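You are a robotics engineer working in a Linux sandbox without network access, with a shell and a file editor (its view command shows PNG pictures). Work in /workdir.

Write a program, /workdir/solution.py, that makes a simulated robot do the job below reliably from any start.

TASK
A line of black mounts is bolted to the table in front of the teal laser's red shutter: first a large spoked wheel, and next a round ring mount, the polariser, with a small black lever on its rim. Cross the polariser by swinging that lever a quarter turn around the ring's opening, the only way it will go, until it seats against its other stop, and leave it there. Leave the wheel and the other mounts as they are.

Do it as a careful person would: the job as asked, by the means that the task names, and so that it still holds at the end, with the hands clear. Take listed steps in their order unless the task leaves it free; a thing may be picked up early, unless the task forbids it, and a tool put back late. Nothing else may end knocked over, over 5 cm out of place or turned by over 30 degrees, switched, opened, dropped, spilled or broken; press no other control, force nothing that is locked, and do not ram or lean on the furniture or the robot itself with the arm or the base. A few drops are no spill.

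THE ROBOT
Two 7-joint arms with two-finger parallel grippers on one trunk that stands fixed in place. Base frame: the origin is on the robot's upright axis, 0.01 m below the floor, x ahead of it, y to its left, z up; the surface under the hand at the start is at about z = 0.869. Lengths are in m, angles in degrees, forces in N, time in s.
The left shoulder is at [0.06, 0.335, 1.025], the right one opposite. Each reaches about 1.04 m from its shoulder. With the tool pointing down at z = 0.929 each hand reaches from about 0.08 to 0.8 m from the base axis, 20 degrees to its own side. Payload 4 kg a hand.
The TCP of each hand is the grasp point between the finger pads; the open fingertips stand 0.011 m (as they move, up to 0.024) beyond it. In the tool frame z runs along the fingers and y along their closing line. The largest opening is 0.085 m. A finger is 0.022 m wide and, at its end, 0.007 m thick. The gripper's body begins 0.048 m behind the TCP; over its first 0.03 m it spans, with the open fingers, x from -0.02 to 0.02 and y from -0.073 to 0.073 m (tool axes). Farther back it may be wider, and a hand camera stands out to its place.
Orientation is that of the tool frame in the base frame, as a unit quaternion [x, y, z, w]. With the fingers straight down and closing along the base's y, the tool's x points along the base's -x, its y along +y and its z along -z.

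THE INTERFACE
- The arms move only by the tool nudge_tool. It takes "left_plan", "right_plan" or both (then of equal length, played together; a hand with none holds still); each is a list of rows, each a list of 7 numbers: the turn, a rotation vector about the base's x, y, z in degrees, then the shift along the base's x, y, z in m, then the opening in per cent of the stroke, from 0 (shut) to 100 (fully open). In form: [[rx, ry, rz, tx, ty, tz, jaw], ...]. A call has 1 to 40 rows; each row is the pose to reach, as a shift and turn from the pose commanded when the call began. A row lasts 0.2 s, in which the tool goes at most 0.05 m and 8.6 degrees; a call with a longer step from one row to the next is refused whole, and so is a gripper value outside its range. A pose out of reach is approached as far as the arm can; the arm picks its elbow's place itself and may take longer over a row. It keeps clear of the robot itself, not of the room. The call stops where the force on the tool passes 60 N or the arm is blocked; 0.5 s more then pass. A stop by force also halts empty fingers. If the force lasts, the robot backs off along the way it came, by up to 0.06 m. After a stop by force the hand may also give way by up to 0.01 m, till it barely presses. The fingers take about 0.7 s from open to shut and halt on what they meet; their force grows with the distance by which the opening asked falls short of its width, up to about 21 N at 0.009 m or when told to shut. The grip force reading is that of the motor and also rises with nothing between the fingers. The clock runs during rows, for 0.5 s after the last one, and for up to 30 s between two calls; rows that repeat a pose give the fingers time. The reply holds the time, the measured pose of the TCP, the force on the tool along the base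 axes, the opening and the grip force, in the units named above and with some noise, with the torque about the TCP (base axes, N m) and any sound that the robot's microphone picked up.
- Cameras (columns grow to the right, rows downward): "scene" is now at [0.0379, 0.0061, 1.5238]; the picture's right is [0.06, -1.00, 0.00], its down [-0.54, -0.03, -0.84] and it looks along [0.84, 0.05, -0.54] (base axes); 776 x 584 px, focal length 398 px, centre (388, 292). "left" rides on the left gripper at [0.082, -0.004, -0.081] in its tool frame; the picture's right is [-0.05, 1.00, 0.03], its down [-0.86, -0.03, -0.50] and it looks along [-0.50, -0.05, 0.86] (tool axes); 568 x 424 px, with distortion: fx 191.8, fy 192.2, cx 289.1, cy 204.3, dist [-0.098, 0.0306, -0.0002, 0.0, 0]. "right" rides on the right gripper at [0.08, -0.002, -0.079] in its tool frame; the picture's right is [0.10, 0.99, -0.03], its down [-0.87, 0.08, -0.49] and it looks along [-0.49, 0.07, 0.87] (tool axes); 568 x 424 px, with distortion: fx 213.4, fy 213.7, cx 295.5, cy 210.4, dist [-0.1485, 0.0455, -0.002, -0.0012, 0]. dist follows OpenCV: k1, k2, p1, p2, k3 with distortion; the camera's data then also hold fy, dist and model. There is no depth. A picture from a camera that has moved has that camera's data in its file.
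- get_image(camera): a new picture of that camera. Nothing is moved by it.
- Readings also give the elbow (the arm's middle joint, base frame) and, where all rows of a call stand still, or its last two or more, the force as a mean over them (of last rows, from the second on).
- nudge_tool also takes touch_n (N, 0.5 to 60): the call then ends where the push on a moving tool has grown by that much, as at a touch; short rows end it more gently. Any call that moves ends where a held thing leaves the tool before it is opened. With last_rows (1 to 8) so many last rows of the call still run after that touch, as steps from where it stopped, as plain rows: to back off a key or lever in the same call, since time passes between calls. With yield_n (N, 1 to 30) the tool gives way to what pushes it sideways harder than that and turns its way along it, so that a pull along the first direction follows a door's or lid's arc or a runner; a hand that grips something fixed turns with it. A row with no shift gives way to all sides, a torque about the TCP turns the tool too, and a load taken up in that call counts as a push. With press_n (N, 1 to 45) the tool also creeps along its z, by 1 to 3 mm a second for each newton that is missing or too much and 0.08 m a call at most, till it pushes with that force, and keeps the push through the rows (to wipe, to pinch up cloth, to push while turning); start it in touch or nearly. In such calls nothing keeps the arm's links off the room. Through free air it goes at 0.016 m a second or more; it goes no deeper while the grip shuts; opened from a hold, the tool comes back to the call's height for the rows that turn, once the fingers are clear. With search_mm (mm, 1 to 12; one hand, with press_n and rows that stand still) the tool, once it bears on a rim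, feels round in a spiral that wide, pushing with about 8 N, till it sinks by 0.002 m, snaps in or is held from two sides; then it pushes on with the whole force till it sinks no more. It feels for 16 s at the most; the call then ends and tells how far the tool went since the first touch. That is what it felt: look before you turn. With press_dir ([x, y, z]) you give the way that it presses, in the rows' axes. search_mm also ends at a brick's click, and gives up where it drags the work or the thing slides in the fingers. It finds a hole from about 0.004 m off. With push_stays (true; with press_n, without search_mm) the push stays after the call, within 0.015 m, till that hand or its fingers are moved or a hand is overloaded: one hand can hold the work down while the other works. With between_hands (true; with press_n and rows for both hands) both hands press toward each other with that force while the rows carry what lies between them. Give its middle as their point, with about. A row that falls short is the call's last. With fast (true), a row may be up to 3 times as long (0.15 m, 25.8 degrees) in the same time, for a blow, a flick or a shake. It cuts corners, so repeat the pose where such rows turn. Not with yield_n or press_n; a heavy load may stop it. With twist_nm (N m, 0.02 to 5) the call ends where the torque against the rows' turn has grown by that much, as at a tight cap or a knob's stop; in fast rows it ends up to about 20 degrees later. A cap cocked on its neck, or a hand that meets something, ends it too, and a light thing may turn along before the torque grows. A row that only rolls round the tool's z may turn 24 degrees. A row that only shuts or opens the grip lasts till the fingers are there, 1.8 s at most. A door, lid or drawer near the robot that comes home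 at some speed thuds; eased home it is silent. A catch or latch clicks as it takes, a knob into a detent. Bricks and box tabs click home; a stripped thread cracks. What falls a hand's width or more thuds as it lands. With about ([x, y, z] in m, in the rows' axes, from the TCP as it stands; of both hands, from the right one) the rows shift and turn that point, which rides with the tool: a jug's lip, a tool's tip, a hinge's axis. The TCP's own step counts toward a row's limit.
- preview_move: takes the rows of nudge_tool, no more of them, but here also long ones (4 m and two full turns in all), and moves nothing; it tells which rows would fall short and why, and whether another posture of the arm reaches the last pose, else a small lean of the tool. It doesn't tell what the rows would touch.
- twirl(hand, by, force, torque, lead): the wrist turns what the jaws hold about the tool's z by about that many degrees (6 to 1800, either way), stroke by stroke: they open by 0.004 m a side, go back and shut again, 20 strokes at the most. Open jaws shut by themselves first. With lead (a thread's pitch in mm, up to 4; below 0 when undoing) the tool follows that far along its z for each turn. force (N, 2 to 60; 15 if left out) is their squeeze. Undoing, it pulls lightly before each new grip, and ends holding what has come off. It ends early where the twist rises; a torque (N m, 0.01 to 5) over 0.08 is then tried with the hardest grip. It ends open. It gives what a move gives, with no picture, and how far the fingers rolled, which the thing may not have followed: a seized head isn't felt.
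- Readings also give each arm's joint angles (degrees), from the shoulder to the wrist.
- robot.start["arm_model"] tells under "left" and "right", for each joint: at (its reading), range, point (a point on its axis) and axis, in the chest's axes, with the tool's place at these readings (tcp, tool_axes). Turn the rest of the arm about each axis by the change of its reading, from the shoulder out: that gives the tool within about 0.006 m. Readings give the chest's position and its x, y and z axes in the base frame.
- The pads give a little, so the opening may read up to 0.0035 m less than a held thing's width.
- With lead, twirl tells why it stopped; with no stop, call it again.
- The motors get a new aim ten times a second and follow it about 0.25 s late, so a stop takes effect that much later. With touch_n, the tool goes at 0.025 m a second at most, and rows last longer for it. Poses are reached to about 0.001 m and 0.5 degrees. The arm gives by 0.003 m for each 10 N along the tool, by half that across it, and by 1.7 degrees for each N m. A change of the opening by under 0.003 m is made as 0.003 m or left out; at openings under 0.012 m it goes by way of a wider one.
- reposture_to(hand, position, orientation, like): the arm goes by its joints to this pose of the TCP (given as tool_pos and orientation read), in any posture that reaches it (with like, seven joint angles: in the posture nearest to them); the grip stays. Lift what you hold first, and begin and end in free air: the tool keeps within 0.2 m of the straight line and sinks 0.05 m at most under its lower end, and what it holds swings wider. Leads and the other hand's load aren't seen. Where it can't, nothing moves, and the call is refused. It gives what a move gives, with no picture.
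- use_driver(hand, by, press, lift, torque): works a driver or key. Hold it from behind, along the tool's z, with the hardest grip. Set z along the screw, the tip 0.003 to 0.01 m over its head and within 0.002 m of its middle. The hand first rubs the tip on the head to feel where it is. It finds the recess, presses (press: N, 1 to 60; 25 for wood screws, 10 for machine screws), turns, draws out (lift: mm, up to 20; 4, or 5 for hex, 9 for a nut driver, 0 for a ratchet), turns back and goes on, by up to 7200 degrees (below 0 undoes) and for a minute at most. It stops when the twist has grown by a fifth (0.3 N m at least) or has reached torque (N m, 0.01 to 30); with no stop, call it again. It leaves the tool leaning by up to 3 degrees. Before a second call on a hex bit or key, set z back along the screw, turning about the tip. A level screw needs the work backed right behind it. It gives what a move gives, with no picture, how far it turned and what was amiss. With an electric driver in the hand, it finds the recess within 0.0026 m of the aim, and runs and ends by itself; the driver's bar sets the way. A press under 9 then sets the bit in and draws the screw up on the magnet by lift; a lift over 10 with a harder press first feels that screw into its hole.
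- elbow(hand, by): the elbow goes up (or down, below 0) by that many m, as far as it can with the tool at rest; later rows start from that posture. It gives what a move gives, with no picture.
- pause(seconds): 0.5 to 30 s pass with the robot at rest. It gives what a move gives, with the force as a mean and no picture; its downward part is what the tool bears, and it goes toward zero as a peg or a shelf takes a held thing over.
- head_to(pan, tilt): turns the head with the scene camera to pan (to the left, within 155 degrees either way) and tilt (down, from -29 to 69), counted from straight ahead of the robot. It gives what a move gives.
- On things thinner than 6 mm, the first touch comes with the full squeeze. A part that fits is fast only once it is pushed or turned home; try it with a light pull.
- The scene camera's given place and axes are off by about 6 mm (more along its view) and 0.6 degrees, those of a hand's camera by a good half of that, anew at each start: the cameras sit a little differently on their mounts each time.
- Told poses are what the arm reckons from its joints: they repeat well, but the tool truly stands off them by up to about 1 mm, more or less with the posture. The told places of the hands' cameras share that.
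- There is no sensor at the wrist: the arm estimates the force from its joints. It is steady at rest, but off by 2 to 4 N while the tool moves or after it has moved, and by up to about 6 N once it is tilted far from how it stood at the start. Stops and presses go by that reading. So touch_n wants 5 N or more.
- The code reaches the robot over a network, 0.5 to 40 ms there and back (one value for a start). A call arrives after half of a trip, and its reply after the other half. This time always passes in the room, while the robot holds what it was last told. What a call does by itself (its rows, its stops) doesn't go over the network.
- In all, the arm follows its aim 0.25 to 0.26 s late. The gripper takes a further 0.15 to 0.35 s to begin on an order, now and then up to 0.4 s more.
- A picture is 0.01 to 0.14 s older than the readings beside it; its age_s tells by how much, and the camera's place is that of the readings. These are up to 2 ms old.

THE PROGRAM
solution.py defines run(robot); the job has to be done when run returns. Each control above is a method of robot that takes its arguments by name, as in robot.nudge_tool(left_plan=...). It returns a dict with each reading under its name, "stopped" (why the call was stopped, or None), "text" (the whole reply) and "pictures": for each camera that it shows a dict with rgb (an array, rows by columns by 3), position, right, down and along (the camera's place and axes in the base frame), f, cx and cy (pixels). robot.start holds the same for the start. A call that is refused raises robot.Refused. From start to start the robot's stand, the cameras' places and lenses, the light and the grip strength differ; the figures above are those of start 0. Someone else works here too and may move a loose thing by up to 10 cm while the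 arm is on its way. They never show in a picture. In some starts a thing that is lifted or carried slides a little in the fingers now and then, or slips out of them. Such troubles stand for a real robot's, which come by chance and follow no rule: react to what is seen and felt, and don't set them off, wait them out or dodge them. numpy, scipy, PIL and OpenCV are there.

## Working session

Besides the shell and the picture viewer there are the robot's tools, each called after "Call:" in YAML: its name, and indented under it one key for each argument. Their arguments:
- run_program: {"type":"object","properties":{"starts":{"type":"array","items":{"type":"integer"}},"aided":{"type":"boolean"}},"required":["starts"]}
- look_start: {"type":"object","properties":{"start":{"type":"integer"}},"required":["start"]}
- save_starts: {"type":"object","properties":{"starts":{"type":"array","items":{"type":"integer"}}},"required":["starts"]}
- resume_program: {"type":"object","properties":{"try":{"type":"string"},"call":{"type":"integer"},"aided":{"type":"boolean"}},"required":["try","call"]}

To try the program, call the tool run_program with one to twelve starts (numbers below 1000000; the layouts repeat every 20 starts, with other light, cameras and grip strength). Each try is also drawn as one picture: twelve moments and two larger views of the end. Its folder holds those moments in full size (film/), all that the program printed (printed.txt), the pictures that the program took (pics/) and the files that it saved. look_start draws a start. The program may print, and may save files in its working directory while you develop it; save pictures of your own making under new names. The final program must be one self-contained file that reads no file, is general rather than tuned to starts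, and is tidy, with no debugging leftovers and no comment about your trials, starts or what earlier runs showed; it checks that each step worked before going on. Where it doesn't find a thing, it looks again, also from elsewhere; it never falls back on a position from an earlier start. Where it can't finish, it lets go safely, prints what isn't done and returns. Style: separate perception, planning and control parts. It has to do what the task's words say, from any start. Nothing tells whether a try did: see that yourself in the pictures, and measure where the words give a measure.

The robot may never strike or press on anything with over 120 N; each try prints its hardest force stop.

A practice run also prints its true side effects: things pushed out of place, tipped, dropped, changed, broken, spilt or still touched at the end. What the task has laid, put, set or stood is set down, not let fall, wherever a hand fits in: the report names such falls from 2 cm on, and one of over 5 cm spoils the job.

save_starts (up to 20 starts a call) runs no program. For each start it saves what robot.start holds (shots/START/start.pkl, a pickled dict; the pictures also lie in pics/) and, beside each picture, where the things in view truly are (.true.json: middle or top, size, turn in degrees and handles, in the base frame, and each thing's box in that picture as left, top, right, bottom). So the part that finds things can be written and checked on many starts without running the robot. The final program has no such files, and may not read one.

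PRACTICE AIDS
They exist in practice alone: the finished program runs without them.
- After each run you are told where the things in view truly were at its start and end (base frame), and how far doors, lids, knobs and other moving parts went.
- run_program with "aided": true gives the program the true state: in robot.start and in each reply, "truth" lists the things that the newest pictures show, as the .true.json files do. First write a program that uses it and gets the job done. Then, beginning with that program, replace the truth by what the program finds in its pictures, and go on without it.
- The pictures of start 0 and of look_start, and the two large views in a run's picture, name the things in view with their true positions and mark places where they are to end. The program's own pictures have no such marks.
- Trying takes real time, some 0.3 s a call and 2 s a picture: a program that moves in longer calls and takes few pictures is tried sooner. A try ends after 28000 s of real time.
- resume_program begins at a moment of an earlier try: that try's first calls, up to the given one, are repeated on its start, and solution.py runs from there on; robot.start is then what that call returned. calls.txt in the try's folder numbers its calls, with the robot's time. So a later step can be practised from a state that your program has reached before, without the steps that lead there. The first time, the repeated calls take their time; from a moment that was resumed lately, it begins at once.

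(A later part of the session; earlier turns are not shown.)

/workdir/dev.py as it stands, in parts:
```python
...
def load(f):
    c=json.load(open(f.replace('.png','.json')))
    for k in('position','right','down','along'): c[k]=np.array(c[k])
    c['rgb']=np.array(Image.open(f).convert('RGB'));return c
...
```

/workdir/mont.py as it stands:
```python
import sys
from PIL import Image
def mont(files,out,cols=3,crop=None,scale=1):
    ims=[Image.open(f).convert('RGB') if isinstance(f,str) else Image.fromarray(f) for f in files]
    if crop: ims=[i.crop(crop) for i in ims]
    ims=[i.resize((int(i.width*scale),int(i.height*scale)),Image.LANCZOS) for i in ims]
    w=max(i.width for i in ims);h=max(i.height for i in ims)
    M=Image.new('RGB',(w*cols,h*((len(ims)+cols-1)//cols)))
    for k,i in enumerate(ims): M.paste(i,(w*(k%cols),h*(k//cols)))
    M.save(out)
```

Call:
run_program:
  starts: [0,5]
  aided: true

```text
start 0: the program ran to its end; ended at 34 s after 31 calls; force stops 0; side effects: none; picture: runs/006_start0/film.png
truly, at the start (base frame, m): polariser lever middle [0.88, -0.051, 0.973], turned to 0.0 degrees (shut 0.0, open 90.0); long steel post middle [0.616, 0.123, 0.919], turned -81.0 degrees; short steel post middle [0.663, 0.154, 0.907], turned -124.0 degrees; laser safety glasses middle [0.66, 0.31, 0.892], turned -59.0 degrees; blue glass filter middle [0.62, 0.005, 0.898], turned -144.0 degrees; red glass filter middle [0.647, 0.025, 0.898], turned -144.0 degrees; grey glass filter middle [0.674, 0.044, 0.898], turned -144.0 degrees; filter rack middle [0.652, 0.028, 0.881], turned -144.0 degrees; beam viewing card middle [0.543, -0.163, 0.869], turned -35.0 degrees
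truly, at the end (base frame, m): polariser lever middle [0.872, -0.051, 0.966], turned to 76.7 degrees (shut 0.0, open 90.0); post holder thumbscrew middle [0.713, -0.124, 0.916], turned to 0.0 degrees (shut 0.0, open 360.0); grey glass filter middle [0.674, 0.044, 0.898], turned -144.0 degrees; filter wheel middle [0.882, 0.121, 0.991], turned to 0.0 degrees (shut 0.0, open 270.0); red glass filter middle [0.647, 0.025, 0.898], turned -144.0 degrees; blue glass filter middle [0.62, 0.005, 0.898], turned -144.0 degrees; filter rack middle [0.652, 0.028, 0.881], turned -144.0 degrees; hex key middle [0.666, -0.271, 0.871], turned 5.0 degrees; flip beam block middle [0.949, -0.32, 0.946], turned to 90.0 degrees (shut 0.0, open 90.0); lint-free wipe middle [1.033, -0.02, 0.869], its own corners [[0.934, 0.018, 0.869], [0.934, 0.018, 0.87], [1.125, 0.033, 0.87], [1.125, 0.033, 0.869]], 52% lying open; long steel post middle [0.616, 0.123, 0.919], turned -81.0 degrees; short steel post middle [0.663, 0.154, 0.907], turned -124.0 degrees; beam viewing card middle [0.543, -0.163, 0.869], turned -35.0 degrees; laser safety glasses middle [0.66, 0.31, 0.892], turned -59.0 degrees; beam shutter middle [0.903, 0.246, 0.983], turned to -0.0 degrees (shut 0.0, open 70.0); screw dish middle [1.139, -0.249, 0.889], turned -150.0 degrees
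truly, parts that move: polariser lever turns from 0 (shut) to 90 (open) degrees: 0 at the start, 0 to 76.7 on the way, 76.7 at the end; post holder thumbscrew turns from 0 (shut) to 360 (open) degrees: 0 at the start, 0 to 0 on the way, 0 at the end; filter wheel turns from 0 (shut) to 270 (open) degrees: 0 at the start, 0 to 0 on the way, 0 at the end; beam shutter turns from 0 (shut) to 70 (open) degrees: -0 at the start, -0 to -0 on the way, -0 at the end; flip beam block turns from 0 (shut) to 90 (open) degrees: 90 at the start, 90 to 90 on the way, 90 at the end
8.6 None [-0.4  0.9  0.1] [ 81  34  72  90 -17  20 -18] [-0.2, 1.6, 0.4] [0.0, 0.09, -0.19] 0.0851 0.2 []
[0.1059, -0.0908, 1.3681]
psi 55
12.1 None [ 0.3 -0.4 -0.2] [-28  83 -95  65  45  26  42] [-0.7, -0.4, -0.8] [0.13, -0.22, -0.03] 0.0383 0.2 []
13.0 None [-0.4  1.  -0.5] [-26  86 -94  63  45  24  44] [-2.6, -0.3, -0.8] [0.17, -0.3, -0.26] 0.0383 0.1 []
14.3 None [-0.4  0.9  0.3] [-21  87 -94  58  45  25  46] [-3.0, -1.4, -0.5] [0.21, -0.35, -0.27] 0.0383 0.1 []
[0.447, -0.4941, 1.053]
15.7 None [0.  0.4 0.4] [-21  87 -94  58  45  24  46] [-2.1, -1.5, 0.1] [0.09, -0.4, -0.19] 0.0112 20.6 []
0.4
17.1 None [ 3.9 -0.   0.2] [-21  87 -94  58  46  25  47] [7.5, 2.9, -0.1] [0.49, 0.02, -0.32] 0.0115 20.9 []
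4 0.5
18.4 None [ 7.7 -0.2  0.2] [-21  86 -94  58  47  25  49] [16.9, 5.8, 0.7] [0.24, 0.05, -0.36] 0.0128 20.6 []
8 0.5
19.8 None [10.7 -0.6  0.7] [-21  85 -93  58  48  25  51] [24.3, 7.1, 1.1] [0.26, -0.05, -0.32] 0.014 20.2 []
12 0.8
21.2 None [11.6 -1.7  2.2] [-22  84 -92  60  51  25  54] [25.1, 6.1, 3.3] [0.17, 0.05, -0.2] 0.0144 20.8 []
20 7.0
22.5 None [12.2 -4.4  6.1] [-23  83 -92  63  56  26  65] [24.4, 4.0, 5.2] [0.41, 0.06, -0.31] 0.0157 21.2 []
35 19.4
23.9 None [12.5 -7.3 11.4] [-24  82 -92  65  62  28  78] [20.7, 1.1, 10.1] [0.39, -0.22, -0.58] 0.0164 20.6 []
50 31.9
25.3 None [11.6 -9.4 18.5] [-24  81 -93  67  67  31  96] [17.4, -3.0, 18.6] [0.38, -0.04, -0.39] 0.016 20.3 []
65 44.7
26.6 None [ 8.6 -9.8 24.9] [-24  82 -95  68  72  34 112] [10.6, -7.6, 25.2] [0.57, -0.03, -0.17] 0.0148 21.0 []
80 58.4
28.0 None [ 4.9 -9.3 27.3] [-23  82 -96  67  72  37 124] [2.4, -11.0, 27.5] [0.69, 0.08, 0.07] 0.0148 20.2 []
90 68.8
29.4 None [ 2.4 -8.9 28.8] [-24  83 -96  68  74  37 129] [-2.6, -11.0, 28.9] [0.65, -0.16, -0.08] 0.0148 20.8 []
97 75.1
30.6 None [-1.8  2.4  3.3] [-22  84 -95  67  74  38 130] [-3.2, 0.9, 3.5] [0.13, -0.28, -0.13] 0.0396 1.6 []
[0.4431, -0.4979, 1.075]
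32.1 None [-0.1  0.8 -0.5] [-27  82 -96  72  72  39 129] [-1.5, -0.8, -0.8] [0.28, -0.15, -0.12] 0.0383 0.0 []
33.7 None [-0.6  0.1  0.4] [ -26   78 -100   68   69   44  130] [-0.7, -1.1, -1.7] [0.44, -0.3, 0.16] 0.0848 0.1 []
76.7

start 5: the program ran to its end; ended at 37 s after 31 calls; force stops 0; side effects: none; picture: runs/006_start5/film.png
truly, at the start (base frame, m): polariser lever middle [0.986, 0.005, 0.953], turned to 0.0 degrees (shut 0.0, open 90.0)
truly, at the end (base frame, m): polariser lever middle [0.977, 0.005, 0.944], turned to 90.0 degrees (shut 0.0, open 90.0); post holder thumbscrew middle [0.817, -0.063, 0.897], turned to 0.0 degrees (shut 0.0, open 360.0); blue glass filter middle [0.762, 0.073, 0.879], turned -54.0 degrees; filter wheel middle [0.994, 0.175, 0.971], turned to 0.0 degrees (shut 0.0, open 270.0); red glass filter middle [0.742, 0.1, 0.879], turned -54.0 degrees; short steel post middle [0.786, 0.157, 0.887], turned -106.0 degrees; filter rack middle [0.739, 0.104, 0.862], turned -54.0 degrees; beam viewing card middle [0.733, -0.153, 0.85], turned -143.0 degrees; grey glass filter middle [0.723, 0.127, 0.879], turned -54.0 degrees; hex key middle [0.81, -0.223, 0.852], turned 21.0 degrees; flip beam block middle [1.046, -0.266, 0.926], turned to 90.0 degrees (shut 0.0, open 90.0); lint-free wipe middle [1.14, 0.03, 0.85], its own corners [[1.043, 0.072, 0.849], [1.043, 0.071, 0.85], [1.233, 0.08, 0.85], [1.233, 0.08, 0.849]], 52% lying open; long steel post middle [0.752, 0.225, 0.899], turned -35.0 degrees; beam shutter middle [1.019, 0.3, 0.963], turned to -0.0 degrees (shut 0.0, open 70.0); screw dish middle [1.224, -0.185, 0.869], turned -41.0 degrees; laser safety glasses middle [0.769, 0.362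, 0.873], turned -32.0 degrees
truly, parts that move: polariser lever turns from 0 (shut) to 90 (open) degrees: 0 at the start, 0 to 90 on the way, 90 at the end; post holder thumbscrew turns from 0 (shut) to 360 (open) degrees: 0 at the start, 0 to 0 on the way, 0 at the end; filter wheel turns from 0 (shut) to 270 (open) degrees: 0 at the start, 0 to 0 on the way, 0 at the end; beam shutter turns from 0 (shut) to 70 (open) degrees: -0 at the start, -0 to -0 on the way, -0 at the end; flip beam block turns from 0 (shut) to 90 (open) degrees: 90 at the start, 90 to 90 on the way, 90 at the end; laser power knob turns from 0 (shut) to 270 (open) degrees: 135 at the start, 135 to 135 on the way, 135 at the end
9.5 None [0.3 0.7 0. ] [ 64  48  64  66 -26  29 -18] [-0.4, -0.6, 0.8] [-0.05, 0.18, 0.26] 0.0851 0.0 []
[0.2091, -0.048, 1.2999]
psi 49
12.5 None [-0.3  0.9  0.5] [-10  78 -72  42   7  20  64] [-0.7, -3.0, 1.4] [-0.02, 0.21, 0.38] 0.0381 0.1 []
14.2 None [-0.   0.3  0.3] [ -7  82 -74  36   8  21  67] [-0.3, -3.3, 0.8] [0.12, 0.12, 0.45] 0.0381 0.1 []
15.5 None [ 0.4 -0.3  0.4] [  0  85 -74  23   8  27  69] [-1.0, -2.9, 1.3] [-0.17, 0.13, 0.31] 0.0381 0.1 []
[0.478, -0.3409, 1.0701]
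16.9 None [ 0.3 -0.1  0.2] [  0  85 -74  23   8  27  68] [-1.6, -3.1, 1.2] [0.11, 0.2, 0.29] 0.0108 28.7 []
0.0
18.4 None [ 1.4 -0.  -0.1] [ -1  84 -73  25   9  26  70] [1.9, -2.9, 0.9] [0.26, 0.0, 0.39] 0.0112 28.3 []
4 3.0
19.8 None [1.2 0.4 0. ] [ -2  83 -72  27  10  25  71] [2.5, -2.9, 0.8] [0.51, 0.03, 0.28] 0.0112 28.5 []
8 7.3
21.2 None [1.4 0.4 0.2] [ -2  83 -72  28  11  25  73] [3.4, -2.4, 0.9] [0.36, -0.1, 0.4] 0.0112 28.9 []
12 11.5
22.6 None [1.2 0.6 0.3] [ -3  81 -70  31  13  24  76] [5.2, -1.7, 0.8] [0.35, 0.01, 0.48] 0.0112 28.8 []
20 19.9
23.9 None [1.1 1.6 0.2] [ -4  80 -69  36  19  23  85] [3.6, -0.4, 2.1] [0.18, 0.05, 0.4] 0.0112 28.5 []
35 35.3
25.3 None [0.9 1.8 0.1] [ -5  78 -68  38  26  24  99] [3.1, -0.3, 0.9] [0.4, 0.09, 0.5] 0.0112 28.5 []
50 50.3
26.8 None [0.9 0.4 0.3] [ -4  78 -69  39  33  26 116] [4.9, 0.2, 1.4] [0.08, 0.13, 0.4] 0.0112 29.0 []
65 65.2
28.3 None [ 0.9 -0.4  1. ] [ -4  78 -70  38  39  29 134] [1.2, -2.6, 2.1] [0.16, 0.13, 0.35] 0.0112 28.8 []
80 79.6
29.7 None [ 1.  -0.2  1. ] [ -3  79 -70  38  42  31 143] [1.5, -1.4, 3.2] [0.0, -0.11, 0.1] 0.0112 28.6 []
90 89.7
31.1 None [ 0.4 -0.1  7.7] [ -3  79 -72  36  43  32 149] [-1.4, -3.6, 9.1] [0.26, 0.58, 0.12] 0.0123 29.1 []
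97 90.0
33.1 None [ 0.4 -0.   7.7] [ -3  79 -71  36  43  32 147] [-1.3, -2.2, 0.0] [0.22, -0.03, 0.14] 0.0385 0.1 []
[0.471, -0.3591, 1.113]
35.4 None [-0.2  1.2 -0.6] [ -9  75 -70  48  44  27 145] [-0.5, -2.3, 1.3] [0.05, 0.13, 0.33] 0.0385 0.0 []
37.1 None [0.2 1.4 0.2] [ -8  71 -71  43  42  34 146] [-1.8, -2.7, 0.5] [0.22, -0.09, 0.13] 0.0851 0.1 []
90.0
```

Call:
save_starts:
  starts: [20,25,45,65,85,34,54,31,51,22]

```text
shots/20: start.pkl, pics/000_scene.true.json, pics/000_right.true.json, pics/000_left.true.json
shots/25: start.pkl, pics/000_scene.true.json, pics/000_right.true.json, pics/000_left.true.json
shots/45: start.pkl, pics/000_scene.true.json, pics/000_right.true.json, pics/000_left.true.json
shots/65: start.pkl, pics/000_scene.true.json, pics/000_right.true.json, pics/000_left.true.json
shots/85: start.pkl, pics/000_scene.true.json, pics/000_right.true.json, pics/000_left.true.json
shots/34: start.pkl, pics/000_scene.true.json, pics/000_right.true.json, pics/000_left.true.json
shots/54: start.pkl, pics/000_scene.true.json, pics/000_right.true.json, pics/000_left.true.json
shots/31: start.pkl, pics/000_scene.true.json, pics/000_right.true.json, pics/000_left.true.json
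shots/51: start.pkl, pics/000_scene.true.json, pics/000_right.true.json, pics/000_left.true.json
shots/22: start.pkl, pics/000_scene.true.json, pics/000_right.true.json, pics/000_left.true.json
```

```bash
cd /workdir; python3 - <<'E'
import json,pickle,numpy as np
for s in [0,20,5,25,45,65,85,14,34,54,11,31,51,2,22]:
    d=pickle.load(open(f'shots/{s}/start.pkl','rb'))
    th={}
    for c in ['scene','left','right']:
        for t in json.load(open(f'shots/{s}/pics/000_{c}.true.json'))['things']: th[t['name']]=t
    t=th.get('polariser lever')
    print(s,t and (t['handles'],t['pivot'],t['axis'],t['now']),d['left_tool_pos'],d['right_tool_pos'],d['right_joint angles'][6])
E
```

```text
0 ([[0.88, -0.051, 1.021]], [0.881, -0.04, 0.964], [-0.01, -1.0, 0.0], 0.0) [0.4273, 0.1702, 1.1312] [0.3439, -0.1527, 1.1969] 148.2
20 ([[0.88, -0.051, 1.021]], [0.881, -0.04, 0.964], [-0.01, -1.0, 0.0], 0.0) [0.3449, 0.1507, 1.2084] [0.4031, -0.2211, 1.1312] 159.9
5 ([[0.986, 0.004, 1.001]], [0.987, 0.016, 0.944], [-0.04, -1.0, 0.0], 0.0) [0.3416, 0.1575, 1.1684] [0.3502, -0.1377, 1.198] 146.1
25 ([[0.986, 0.004, 1.001]], [0.987, 0.016, 0.944], [-0.04, -1.0, 0.0], 0.0) [0.3566, 0.1198, 1.2037] [0.3478, -0.1451, 1.1816] 147.3
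45 ([[0.986, 0.004, 1.001]], [0.987, 0.016, 0.944], [-0.04, -1.0, 0.0], 0.0) [0.334, 0.1725, 1.196] [0.3459, -0.1474, 1.163] 145.7
65 ([[0.986, 0.005, 1.001]], [0.987, 0.016, 0.944], [-0.04, -1.0, 0.0], 0.0) [0.3474, 0.1439, 1.1594] [0.43, -0.1633, 1.1116] 146.2
85 ([[0.986, 0.005, 1.001]], [0.987, 0.016, 0.944], [-0.04, -1.0, 0.0], 0.0) [0.4173, 0.1936, 1.1607] [0.4076, -0.2126, 1.1535] 150.7
14 ([[0.957, 0.008, 1.03]], [0.956, 0.02, 0.972], [0.08, -1.0, 0.0], 0.0) [0.3388, 0.1632, 1.1959] [0.4277, -0.1686, 1.1401] 148.3
34 ([[0.957, 0.008, 1.03]], [0.956, 0.02, 0.972], [0.08, -1.0, 0.0], 0.0) [0.3417, 0.1574, 1.1918] [0.4239, -0.1787, 1.14] 149.6
54 ([[0.957, 0.008, 1.03]], [0.956, 0.02, 0.972], [0.08, -1.0, 0.0], 0.0) [0.4068, 0.2143, 1.1397] [0.4371, -0.1433, 1.14] 145.0
11 ([[0.849, 0.138, 1.004]], [0.85, 0.149, 0.947], [-0.05, -1.0, 0.0], 0.0) [0.3937, 0.237, 1.1529] [0.3708, -0.0617, 1.1992] 139.4
31 ([[0.849, 0.138, 1.004]], [0.85, 0.149, 0.947], [-0.05, -1.0, 0.0], 0.0) [0.3766, 0.2642, 1.1479] [0.4418, -0.128, 1.1132] 144.4
51 ([[0.849, 0.138, 1.004]], [0.85, 0.149, 0.947], [-0.05, -1.0, 0.0], 0.0) [0.3895, 0.2441, 1.1794] [0.3708, -0.0604, 1.1911] 139.2
2 ([[0.893, -0.199, 1.119]], [0.894, -0.186, 1.056], [-0.12, -0.99, 0.0], 0.0) [0.3712, 0.0585, 1.2294] [0.3529, -0.2943, 1.2293] 158.5
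22 ([[0.893, -0.199, 1.119]], [0.894, -0.186, 1.056], [-0.12, -0.99, 0.0], 0.0) [0.3727, 0.0488, 1.2293] [0.2932, -0.2354, 1.2298] 146.5
```

```bash
cd /workdir; cat > solution.py <<'E'
import numpy as np, pickle
from dataclasses import dataclass
from scipy.spatial.transform import Rotation

UP = np.array([0.0, 0.0, 1.0])
def unit(v):
    return v / np.linalg.norm(v, axis=-1, keepdims=True)

@dataclass
class Polariser:
    pivot: np.ndarray
    yaw: float
    radius: float
    @property
    def ahead(self):
        return np.array([np.cos(np.radians(self.yaw)), np.sin(np.radians(self.yaw)), 0])
    def radial(self, a):
        return np.cos(np.radians(a)) * UP - np.sin(np.radians(a)) * self.ahead
    def tangent(self, a):
        return self.radial(a + 90)
    def knob(self, a):
        return self.pivot + self.radius * self.radial(a)
    def angle_of(self, p):
        return np.degrees(np.arctan2(-(p - self.pivot) @ self.ahead, (p - self.pivot) @ UP))

SHOULDER=np.array([0.06,-0.33,1.025]);HAND=0.3095;DEPTH=0.012
def heading(yaw,pitch):
    y,p=np.radians([yaw,pitch])
    return np.array([np.cos(p)*np.cos(y),np.cos(p)*np.sin(y),-np.sin(p)])
def attitude(yaw,pitch,roll=0):
    return Rotation.from_euler('ZYZ',[yaw,90+pitch,180+roll],degrees=True)
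def grip_pose(pol,slant,a):
    d=heading(pol.yaw+slant,14+16*np.clip(a/90,0,1));r=pol.radial(a)
    x=unit(r-(r@d)*d)
    return pol.knob(a)+0.001*r-DEPTH*d,Rotation.from_matrix(np.c_[x,np.cross(d,x),d])
def in_reach(pose):
    return np.linalg.norm(pose[0]-pose[1].apply([0,0,HAND])-SHOULDER)<0.722

class Arm:
    def __init__(self,robot,side):
        self.robot,self.side,self.reply=robot,side,robot.start
        self.aim=self.pose;self.jaw=100
    def read(self,n): return np.array(self.reply[f'{self.side}_{n}'])
    @property
    def pose(self): return self.read('tool_pos'),Rotation.from_quat(self.read('orientation'))
    def follow(self,poses,**k):
        p0,R0=self.aim
        rows=[[*(R*R0.inv()).as_rotvec(degrees=True),*(p-p0),self.jaw] for p,R in poses]
        self.reply=self.robot.nudge_tool(**{self.side+'_plan':rows},**k)
        self.aim=self.pose if self.reply['stopped'] else poses[-1]
        LOG.append((self.side,poses[-1][0],poses[-1][1].as_quat(),{k:v for k,v in self.reply.items() if k not in('pictures',)}))
        if self.reply['stopped']: print(self.reply['stopped'])
    def move(self,pose,step=0.03):
        p0,R0=self.aim;d=pose[0]-p0;rv=(pose[1]*R0.inv()).as_rotvec()
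        n=int(max(np.linalg.norm(rv)/0.11,np.linalg.norm(d)/step))+1
        self.follow([(p0+d*u,Rotation.from_rotvec(rv*u)*R0) for u in np.arange(1,n+1)/n])
    def set_jaw(self,j):
        self.jaw=j;self.follow([self.aim])
LOG=[]
def run(robot):
    t=[t for t in robot.start['truth'] if 'polar' in t['name']][0]
    h=np.array(t['handles'][0]);L=h[2]-t['pivot'][2]
    pol=Polariser(h-L*UP,np.degrees(np.arctan2(t['axis'][0],-t['axis'][1])),L)
    rng=np.random.default_rng()
    V={};T={}
    arm,left=Arm(robot,'right'),Arm(robot,'left')
    def snap(name,cam='right'):
        r=robot.get_image(camera=cam);V[name]=dict(r['pictures'][cam],tool=(arm.pose[0],arm.pose[1].as_quat()),truth=r['truth'])
        for x in r['truth']: T.setdefault(x['name'],x)
    p,R=left.pose
    left.move((np.array([0.36,0.42,p[2]]),R))
    p0=arm.pose[0];p1=np.array([0.58,-0.28,p0[2]])
    arm.follow([(p0+(p1-p0)*u,attitude(-180+200*u,90-65*u)) for u in np.linspace(0,1,33)[1:]])
    snap('scene','scene');snap('A')
    g=pol.pivot+rng.uniform(-1,1,3)*[0.04,0.03,0.015]
    for n,yaw in(('B',15),('C',45)):
        arm.move((g-0.18*heading(yaw,0)+0.12*UP,attitude(yaw,20)));snap(n)
    for n,(yaw,pitch,roll) in zip('DEFG',[(25,22,55),(0,20,0),(35,25,-60),(45,14,0)]):
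        arm.move((pol.knob(0)-0.06*heading(pol.yaw+yaw,pitch)+0.01*UP,attitude(pol.yaw+yaw,pitch,roll)));snap(n)
    slant=next(s for s in range(62,20,-1) if in_reach(grip_pose(pol,s,0)))
    p,R=grip_pose(pol,slant,0)
    arm.jaw=45
    arm.move((p-R.apply([0,0,0.04]),R));arm.move((p,R),0.008);snap('pre')
    arm.set_jaw(0)
    a=0;lead=0;run_f=[];out=[]
    for i in range(60):
        goal=a+(5 if a<78 else 2)
        p,R=grip_pose(pol,slant,goal)
        arm.move((p+lead*pol.tangent(goal),R),0.004)
        p,R=arm.pose;a=pol.angle_of(p+R.apply([0,0,DEPTH]))
        lead=(arm.aim[0]+arm.aim[1].apply([0,0,DEPTH])-p-R.apply([0,0,DEPTH]))@pol.tangent(a)
        f=-arm.read('contact_force')@pol.tangent(a)
        out.append((a,lead,f,float(arm.read('gripper_width'))))
        if a<80: run_f.append(f)
        elif f>np.median(run_f[-4:])+10: break
        if f>52 or arm.read('gripper_width')<0.004: break
    snap('held')
    arm.move((p+0.001*pol.tangent(a),R),0.004)
    arm.set_jaw(45)
    arm.move((p-R.apply([0,0,0.04]),R),0.008)
    arm.move((p-R.apply([0,0,0.05])+0.06*UP,R));arm.jaw=100
    for n,(yaw,pitch,roll) in zip('HI',[(45,14,0),(25,22,55)]):
        arm.move((pol.knob(0)-0.03*pol.ahead-0.06*heading(pol.yaw+yaw,pitch)+0.01*UP,attitude(pol.yaw+yaw,pitch,roll)));snap(n)
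    print('slant',slant,'F %.0f'%np.median(run_f),'end',np.round(out[-1],3),'maxw',max(o[3] for o in out),'elbow',round(min(l[3]['right_elbow'][2] for l in LOG)-pol.pivot[2],3))
    pickle.dump(dict(V=V,T=T,t=t,LOG=LOG,out=out),open('data.pkl','wb'))
E
python3 -c "
from solution import *
print(attitude(0,20).as_matrix().round(2),attitude(-180,90).as_quat().round(2),attitude(0,0,55).as_matrix().round(2))"; cp solution.py collect.py
```

```text
[[ 0.34  0.    0.94]
 [ 0.   -1.    0.  ]
 [ 0.94  0.   -0.34]] [ 0. -1.  0.  0.] [[-0.    0.    1.  ]
 [-0.82 -0.57  0.  ]
 [ 0.57 -0.82  0.  ]]
```

Call:
run_program:
  starts: [0,102,105]
  aided: true

```text
start 0: the program crashed; ended at 20 s after 23 calls; force stops 0; side effects: none; picture: runs/008_start0/film.png
truly, at the start (base frame, m): polariser lever middle [0.88, -0.051, 0.973], turned to 0.0 degrees (shut 0.0, open 90.0); long steel post middle [0.616, 0.123, 0.919], turned -81.0 degrees; short steel post middle [0.663, 0.154, 0.907], turned -124.0 degrees; laser safety glasses middle [0.66, 0.31, 0.892], turned -59.0 degrees; blue glass filter middle [0.62, 0.005, 0.898], turned -144.0 degrees; red glass filter middle [0.647, 0.025, 0.898], turned -144.0 degrees; grey glass filter middle [0.674, 0.044, 0.898], turned -144.0 degrees; filter rack middle [0.652, 0.028, 0.881], turned -144.0 degrees; beam viewing card middle [0.543, -0.163, 0.869], turned -35.0 degrees
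truly, at the end (base frame, m): polariser lever middle [0.88, -0.051, 0.973], turned to 0.0 degrees (shut 0.0, open 90.0); blue glass filter middle [0.62, 0.005, 0.898], turned -144.0 degrees; red glass filter middle [0.647, 0.025, 0.898], turned -144.0 degrees; long steel post middle [0.616, 0.123, 0.919], turned -81.0 degrees; grey glass filter middle [0.674, 0.044, 0.898], turned -144.0 degrees; filter rack middle [0.652, 0.028, 0.881], turned -144.0 degrees; post holder thumbscrew middle [0.713, -0.124, 0.916], turned to 0.0 degrees (shut 0.0, open 360.0); short steel post middle [0.663, 0.154, 0.907], turned -124.0 degrees; beam viewing card middle [0.543, -0.163, 0.869], turned -35.0 degrees; laser safety glasses middle [0.66, 0.31, 0.892], turned -59.0 degrees; filter wheel middle [0.882, 0.121, 0.991], turned to 0.0 degrees (shut 0.0, open 270.0); hex key middle [0.666, -0.271, 0.871], turned 5.0 degrees; beam shutter middle [0.903, 0.246, 0.983], turned to -0.0 degrees (shut 0.0, open 70.0); laser power knob middle [0.83, 0.333, 0.921], turned to 135.0 degrees (shut 0.0, open 270.0)
truly, parts that move: polariser lever turns from 0 (shut) to 90 (open) degrees: 0 at the start, 0 to 0 on the way, 0 at the end; post holder thumbscrew turns from 0 (shut) to 360 (open) degrees: 0 at the start, 0 to 0 on the way, 0 at the end; filter wheel turns from 0 (shut) to 270 (open) degrees: 0 at the start, 0 to 0 on the way, 0 at the end; beam shutter turns from 0 (shut) to 70 (open) degrees: -0 at the start, -0 to -0 on the way, -0 at the end; laser power knob turns from 0 (shut) to 270 (open) degrees: 135 at the start, 135 to 135 on the way, 135 at the end
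Traceback (most recent call last):
  File "solution.py", line 98, in run
    arm.move((p+0.001*pol.tangent(a),R),0.004)
    ~~~~~~~~^^^^^^^^^^^^^^^^^^^^^^^^^^^^^^^^^^
  File "solution.py", line 56, in move
    self.follow([(p0+d*u,Rotation.from_rotvec(rv*u)*R0) for u in np.arange(1,n+1)/n])
    ~~~~~~~~~~~^^^^^^^^^^^^^^^^^^^^^^^^^^^^^^^^^^^^^^^^^^^^^^^^^^^^^^^^^^^^^^^^^^^^^^
  File "solution.py", line 49, in follow
    self.reply=self.robot.nudge_tool(**{self.side+'_plan':rows},**k)
               ~~~~~~~~~~~~~~~~~~~~~^^^^^^^^^^^^^^^^^^^^^^^^^^^^^^^^
Refused: the rows must be a list of 1 to 40 entries

start 102: the program crashed; ended at 24 s after 23 calls; force stops 0; side effects: none; picture: runs/008_start102/film.png
truly, at the start (base frame, m): polariser lever middle [0.893, -0.198, 1.066], turned to 0.0 degrees (shut 0.0, open 90.0); long steel post middle [0.606, 0.097, 1.007], turned -60.0 degrees; beam viewing card middle [0.54, -0.317, 0.952], turned -123.0 degrees; blue glass filter middle [0.608, -0.19, 0.984], turned -126.0 degrees; short steel post middle [0.659, 0.07, 0.993], turned -132.0 degrees; red glass filter middle [0.63, -0.161, 0.984], turned -126.0 degrees; filter rack middle [0.633, -0.156, 0.965], turned -126.0 degrees; laser safety glasses middle [0.688, 0.234, 0.978], turned -97.0 degrees; grey glass filter middle [0.651, -0.131, 0.984], turned -126.0 degrees; post holder thumbscrew middle [0.701, -0.258, 1.004], turned to 0.0 degrees (shut 0.0, open 360.0); hex key middle [0.641, -0.422, 0.954], turned -66.0 degrees
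truly, at the end (base frame, m): polariser lever middle [0.893, -0.198, 1.066], turned to 0.0 degrees (shut 0.0, open 90.0); red glass filter middle [0.63, -0.161, 0.984], turned -126.0 degrees; blue glass filter middle [0.608, -0.19, 0.984], turned -126.0 degrees; grey glass filter middle [0.651, -0.131, 0.984], turned -126.0 degrees; filter rack middle [0.633, -0.156, 0.965], turned -126.0 degrees; post holder thumbscrew middle [0.701, -0.258, 1.004], turned to 0.0 degrees (shut 0.0, open 360.0); beam viewing card middle [0.54, -0.317, 0.952], turned -123.0 degrees; short steel post middle [0.659, 0.07, 0.993], turned -132.0 degrees; long steel post middle [0.606, 0.097, 1.007], turned -60.0 degrees; hex key middle [0.641, -0.422, 0.954], turned -66.0 degrees; filter wheel middle [0.916, -0.011, 1.086], turned to 0.0 degrees (shut 0.0, open 270.0); laser safety glasses middle [0.688, 0.234, 0.978], turned -97.0 degrees; beam shutter middle [0.955, 0.124, 1.077], turned to -0.0 degrees (shut 0.0, open 70.0)
truly, parts that move: polariser lever turns from 0 (shut) to 90 (open) degrees: 0 at the start, 0 to 0 on the way, 0 at the end; post holder thumbscrew turns from 0 (shut) to 360 (open) degrees: 0 at the start, 0 to 0 on the way, 0 at the end; meter on key slides from 0 (shut) to 2 (open) mm: -0 at the start, -0 to -0 on the way, -0 at the end; filter wheel turns from 0 (shut) to 270 (open) degrees: 0 at the start, 0 to 0 on the way, 0 at the end; beam shutter turns from 0 (shut) to 70 (open) degrees: -0 at the start, -0 to -0 on the way, -0 at the end
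Traceback (most recent call last):
  File "solution.py", line 98, in run
    arm.move((p+0.001*pol.tangent(a),R),0.004)
    ~~~~~~~~^^^^^^^^^^^^^^^^^^^^^^^^^^^^^^^^^^
  File "solution.py", line 56, in move
    self.follow([(p0+d*u,Rotation.from_rotvec(rv*u)*R0) for u in np.arange(1,n+1)/n])
    ~~~~~~~~~~~^^^^^^^^^^^^^^^^^^^^^^^^^^^^^^^^^^^^^^^^^^^^^^^^^^^^^^^^^^^^^^^^^^^^^^
  File "solution.py", line 49, in follow
    self.reply=self.robot.nudge_tool(**{self.side+'_plan':rows},**k)
               ~~~~~~~~~~~~~~~~~~~~~^^^^^^^^^^^^^^^^^^^^^^^^^^^^^^^^
Refused: the rows must be a list of 1 to 40 entries

start 105: the program crashed; ended at 22 s after 23 calls; force stops 0; side effects: none; picture: runs/008_start105/film.png
truly, at the start (base frame, m): polariser lever middle [0.986, 0.005, 0.953], turned to 0.0 degrees (shut 0.0, open 90.0)
truly, at the end (base frame, m): polariser lever middle [0.986, 0.005, 0.953], turned to 0.0 degrees (shut 0.0, open 90.0); grey glass filter middle [0.723, 0.127, 0.879], turned -54.0 degrees; red glass filter middle [0.742, 0.1, 0.879], turned -54.0 degrees; blue glass filter middle [0.762, 0.073, 0.879], turned -54.0 degrees; filter rack middle [0.739, 0.104, 0.862], turned -54.0 degrees; beam viewing card middle [0.733, -0.153, 0.85], turned -143.0 degrees; post holder thumbscrew middle [0.817, -0.063, 0.897], turned to 0.0 degrees (shut 0.0, open 360.0); short steel post middle [0.786, 0.157, 0.887], turned -106.0 degrees; long steel post middle [0.752, 0.225, 0.899], turned -35.0 degrees; hex key middle [0.81, -0.223, 0.852], turned 21.0 degrees; laser safety glasses middle [0.769, 0.362, 0.873], turned -32.0 degrees
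truly, parts that move: polariser lever turns from 0 (shut) to 90 (open) degrees: 0 at the start, 0 to 0 on the way, 0 at the end; post holder thumbscrew turns from 0 (shut) to 360 (open) degrees: 0 at the start, 0 to 0 on the way, 0 at the end
Traceback (most recent call last):
  File "solution.py", line 98, in run
    arm.move((p+0.001*pol.tangent(a),R),0.004)
    ~~~~~~~~^^^^^^^^^^^^^^^^^^^^^^^^^^^^^^^^^^
  File "solution.py", line 56, in move
    self.follow([(p0+d*u,Rotation.from_rotvec(rv*u)*R0) for u in np.arange(1,n+1)/n])
    ~~~~~~~~~~~^^^^^^^^^^^^^^^^^^^^^^^^^^^^^^^^^^^^^^^^^^^^^^^^^^^^^^^^^^^^^^^^^^^^^^
  File "solution.py", line 49, in follow
    self.reply=self.robot.nudge_tool(**{self.side+'_plan':rows},**k)
               ~~~~~~~~~~~~~~~~~~~~~^^^^^^^^^^^^^^^^^^^^^^^^^^^^^^^^
Refused: the rows must be a list of 1 to 40 entries
```

```bash
cd /workdir; cut -c1-220 runs/008_start0/calls.txt; cat runs/008_start0/pics/*right.json | grep -o '"position": [^]]*]'
```

```text
1 3.2 s nudge_tool
2 5.6 s nudge_tool
3 5.7 s get_image
4 5.7 s get_image
5 8.2 s nudge_tool
6 8.2 s get_image
7 9.4 s nudge_tool
8 9.4 s get_image
9 11.1 s nudge_tool
10 11.1 s get_image
11 11.8 s nudge_tool
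12 11.9 s get_image
13 12.6 s nudge_tool
14 12.7 s get_image
15 15.2 s nudge_tool
16 15.2 s get_image
17 16.6 s nudge_tool
18 17.5 s nudge_tool
19 17.5 s get_image
20 18.9 s nudge_tool
21 19.8 s nudge_tool
22 19.8 s get_image
"position": [0.2643, -0.1539, 1.277]
"position": [0.3407, -0.2139, 1.2918]
"position": [0.4794, -0.0342, 1.172]
"position": [0.4981, -0.0683, 1.1708]
"position": [0.5144, -0.0478, 1.1596]
"position": [0.5118, -0.045, 1.1592]
"position": [0.5114, -0.0462, 1.1593]
"position": [0.5323, -0.1069, 1.0972]
"position": [0.5669, -0.1075, 1.086]
"position": [0.5618, -0.1062, 1.0912]
```

```bash
cd /workdir; python3 - <<'E'
s=open('collect.py').read()
s=s.replace("attitude(-180+200*u,90-65*u)","attitude(180-160*u,90-65*u)")
s=s.replace("        if self.reply['stopped']: print(self.reply['stopped'])\n","        if self.reply['stopped']: print(self.reply['stopped'])\n        if self.jaw>0 and (np.linalg.norm(self.pose[0]-self.aim[0])>0.006 or (self.pose[1]*self.aim[1].inv()).magnitude()>0.05): raise Exception(self.reply['text'])\n")
open('collect.py','w').write(s);open('solution.py','w').write(s)
E
```

```text
(no output)
```

Call:
run_program:
  starts: [0]
  aided: true

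```text
start 0: the program ran to its end; ended at 97 s after 89 calls; force stops 0; side effects: none; picture: runs/009_start0/film.png
truly, at the start (base frame, m): polariser lever middle [0.88, -0.051, 0.973], turned to 0.0 degrees (shut 0.0, open 90.0); long steel post middle [0.616, 0.123, 0.919], turned -81.0 degrees; short steel post middle [0.663, 0.154, 0.907], turned -124.0 degrees; laser safety glasses middle [0.66, 0.31, 0.892], turned -59.0 degrees; blue glass filter middle [0.62, 0.005, 0.898], turned -144.0 degrees; red glass filter middle [0.647, 0.025, 0.898], turned -144.0 degrees; grey glass filter middle [0.674, 0.044, 0.898], turned -144.0 degrees; filter rack middle [0.652, 0.028, 0.881], turned -144.0 degrees; beam viewing card middle [0.543, -0.163, 0.869], turned -35.0 degrees
truly, at the end (base frame, m): polariser lever middle [0.871, -0.051, 0.964], turned to 90.0 degrees (shut 0.0, open 90.0); post holder thumbscrew middle [0.713, -0.124, 0.916], turned to 0.0 degrees (shut 0.0, open 360.0); filter wheel middle [0.882, 0.121, 0.991], turned to 0.0 degrees (shut 0.0, open 270.0); grey glass filter middle [0.674, 0.044, 0.898], turned -144.0 degrees; red glass filter middle [0.647, 0.025, 0.898], turned -144.0 degrees; filter rack middle [0.652, 0.028, 0.881], turned -144.0 degrees; blue glass filter middle [0.62, 0.005, 0.898], turned -144.0 degrees; lint-free wipe middle [1.033, -0.02, 0.869], its own corners [[0.934, 0.018, 0.869], [0.934, 0.018, 0.87], [1.125, 0.033, 0.87], [1.125, 0.033, 0.869]], 52% lying open; long steel post middle [0.616, 0.123, 0.919], turned -81.0 degrees; hex key middle [0.666, -0.271, 0.871], turned 5.0 degrees; short steel post middle [0.663, 0.154, 0.907], turned -124.0 degrees; beam viewing card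 middle [0.543, -0.163, 0.869], turned -35.0 degrees; beam shutter middle [0.903, 0.246, 0.983], turned to -0.0 degrees (shut 0.0, open 70.0); laser safety glasses middle [0.66, 0.31, 0.892], turned -59.0 degrees; screw dish middle [1.139, -0.249, 0.889], turned -150.0 degrees; laser power knob middle [0.83, 0.333, 0.921], turned to 135.0 degrees (shut 0.0, open 270.0)
truly, parts that move: polariser lever turns from 0 (shut) to 90 (open) degrees: 0 at the start, 0 to 90 on the way, 90 at the end; post holder thumbscrew turns from 0 (shut) to 360 (open) degrees: 0 at the start, 0 to 0 on the way, 0 at the end; meter on key slides from 0 (shut) to 1 (open) mm: -0 at the start, -0 to -0 on the way, -0 at the end; meter zero key slides from 0 (shut) to 1 (open) mm: -0 at the start, -0 to -0 on the way, -0 at the end; flip beam block turns from 0 (shut) to 90 (open) degrees: 90 at the start, 90 to 90 on the way, 90 at the end; filter wheel turns from 0 (shut) to 270 (open) degrees: 0 at the start, 0 to 0 on the way, 0 at the end; beam shutter turns from 0 (shut) to 70 (open) degrees: -0 at the start, -0 to -0 on the way, -0 at the end; laser power knob turns from 0 (shut) to 270 (open) degrees: 135 at the start, 135 to 135 on the way, 135 at the end
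stopped in row 1 (right hand): the arm was blocked (hand on something outside); the commanded pose is now the measured one
stopped in row 1 (right hand): the arm was blocked (hand on something outside); the commanded pose is now the measured one
slant 62 F 26 end [8.9827e+01 2.2000e-02 2.1877e+01 1.2000e-02] maxw 0.0121 elbow 0.022
```

```bash
cd /workdir; python3 - <<'E'
import pickle,numpy as np
from mont import mont
np.set_printoptions(suppress=True,linewidth=200)
d=pickle.load(open('runs/009_start0/data.pkl','rb'))
print([(round(float(a),1),round(float(l)*1000,1),round(float(f))) for a,l,f,w in d['out']])
for i,l in enumerate(d['LOG']):
    if i<12 or i>68 or l[3]['stopped']: print(i,l[3]['time'],np.round(l[3]['right_joint angles']),l[3]['right_elbow'],l[3]['stopped'] and 'stop',l[3]['right_contact_force'])
mont([d['V'][k]['rgb'] for k in ['A','B','C','D','E','F','G','pre','held','H','I']]+[d['V']['scene']['rgb'][100:524,100:668]],'pics/a.png',3)
E
```

```text
[(0.4, 4.7, 13), (1.6, 8.5, 25), (5.6, 9.5, 27), (10.2, 9.9, 25), (14.8, 10.3, 26), (19.0, 11.1, 26), (24.2, 11.0, 25), (29.3, 10.8, 23), (33.7, 11.4, 24), (37.3, 12.8, 24), (41.2, 14.0, 26), (45.1, 15.1, 24), (48.3, 16.9, 24), (52.2, 18.0, 25), (55.3, 19.8, 25), (58.4, 21.8, 26), (62.0, 23.2, 26), (66.1, 24.2, 27), (69.1, 26.2, 26), (72.5, 27.8, 27), (75.4, 29.8, 29), (78.7, 31.6, 30), (79.5, 32.8, 31), (80.5, 33.8, 32), (81.4, 34.9, 32), (82.5, 35.8, 33), (83.4, 0.0, 0), (83.4, 2.1, 1), (83.5, 4.0, 2), (83.4, 6.0, 4), (83.5, 8.0, 7), (83.5, 10.0, 8), (83.5, 12.0, 10), (83.6, 13.9, 12), (83.7, 15.9, 14), (83.6, 17.9, 16), (83.7, 19.9, 18), (83.8, 21.8, 20), (83.8, 23.7, 22), (83.9, 25.7, 23), (84.0, 27.6, 24), (84.0, 29.7, 26), (84.0, 31.6, 28), (85.1, 32.5, 29), (86.6, 33.1, 30), (88.2, 33.5, 32), (88.8, 34.9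, 33), (89.2, 36.4, 35), (89.8, 0.0, 1), (89.7, 2.1, 4), (89.8, 4.1, 6), (89.8, 6.1, 7), (89.7, 8.2, 9), (89.8, 10.1, 11), (89.8, 12.2, 13), (89.8, 14.1, 14), (89.8, 16.1, 16), (89.9, 18.1, 18), (89.9, 20.1, 20), (89.8, 22.2, 22)]
0 3.2 [ 31.   4.  -0.  75.   0. 101. 148.] [0.086, -0.321, 1.4451] None [-0.1, 0.0, 0.0]
1 10.1 [  6.  -5.  15. 116. -76.  27.  89.] [0.027, -0.3388, 1.4441] None [-2.6, 1.6, 0.6]
2 13.8 [  55.   35.   47.  106. -158.   25.  136.] [0.206, -0.1309, 1.3659] None [-3.1, 1.0, 0.4]
3 16.1 [   9.   39.   21.   87. -103.   56.  118.] [0.3241, -0.2941, 1.3511] None [-2.6, -2.0, 0.1]
4 19.7 [  22.   40.   11.   86. -135.   19.   79.] [0.3129, -0.235, 1.348] None [-1.1, 0.5, -0.1]
5 22.1 [  60.   54.   58.   82. -142.    2.   96.] [0.239, -0.0372, 1.269] None [-0.7, 0.8, -0.9]
6 25.2 [  44.   61.   78.   80. -124.   66.  145.] [0.3352, -0.081, 1.2239] None [-1.8, 0.6, 0.2]
7 28.1 [  31.   58.   57.   80. -132.   72.  109.] [0.3747, -0.153, 1.2411] None [-0.6, -1.0, -0.8]
8 30.5 [  16.   67.   53.   55. -125.   84.  102.] [0.4361, -0.2299, 1.1861] None [-1.4, -0.6, -0.8]
9 32.0 [  17.   70.   53.   48. -127.   80.   99.] [0.4421, -0.222, 1.166] None [-1.8, -0.5, -0.7]
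10 33.4 [  17.   70.   53.   48. -127.   80.   99.] [0.441, -0.2222, 1.166] None [-1.7, -0.8, -0.8]
11 34.3 [  18.   69.   54.   49. -127.   79.  102.] [0.4391, -0.218, 1.1689] None [13.2, 2.9, 0.3]
37 58.1 [  30.   90.  110.   67. -165.  102.  176.] [0.432, -0.133, 1.0159] stop [-4.6, -1.7, 0.8]
59 75.0 [  28.   95.  120.   64. -174.  103.  175.] [0.438, -0.1489, 0.986] stop [-4.8, -1.5, 1.3]
69 82.3 [  27.   94.  122.   63. -174.  103.  174.] [0.4399, -0.153, 0.987] None [-4.4, -1.8, 19.8]
70 83.0 [  27.   94.  122.   63. -174.  103.  175.] [0.4398, -0.1531, 0.9861] None [-7.7, -2.6, 21.9]
71 84.8 [  27.   94.  121.   63. -174.  103.  175.] [0.4399, -0.1521, 0.9882] None [-4.3, -1.4, 2.7]
72 86.5 [  27.   94.  121.   63. -174.  103.  175.] [0.4399, -0.153, 0.988] None [-1.2, -0.3, -0.3]
73 88.2 [  26.   94.  122.   67. -174.  108.  176.] [0.445, -0.1621, 0.9939] None [-1.5, -0.4, 0.0]
74 89.4 [  25.   86.  121.   64. -169.  110.  174.] [0.448, -0.168, 1.0502] None [-1.5, 0.3, -0.8]
75 93.7 [  39.   66.   76.   88. -142.   84.  101.] [0.3681, -0.094, 1.1899] None [-1.4, -0.2, -0.3]
76 96.5 [  52.   51.   65.   93. -128.   46.   43.] [0.2719, -0.076, 1.285] None [-0.5, 0.0, -1.5]
```

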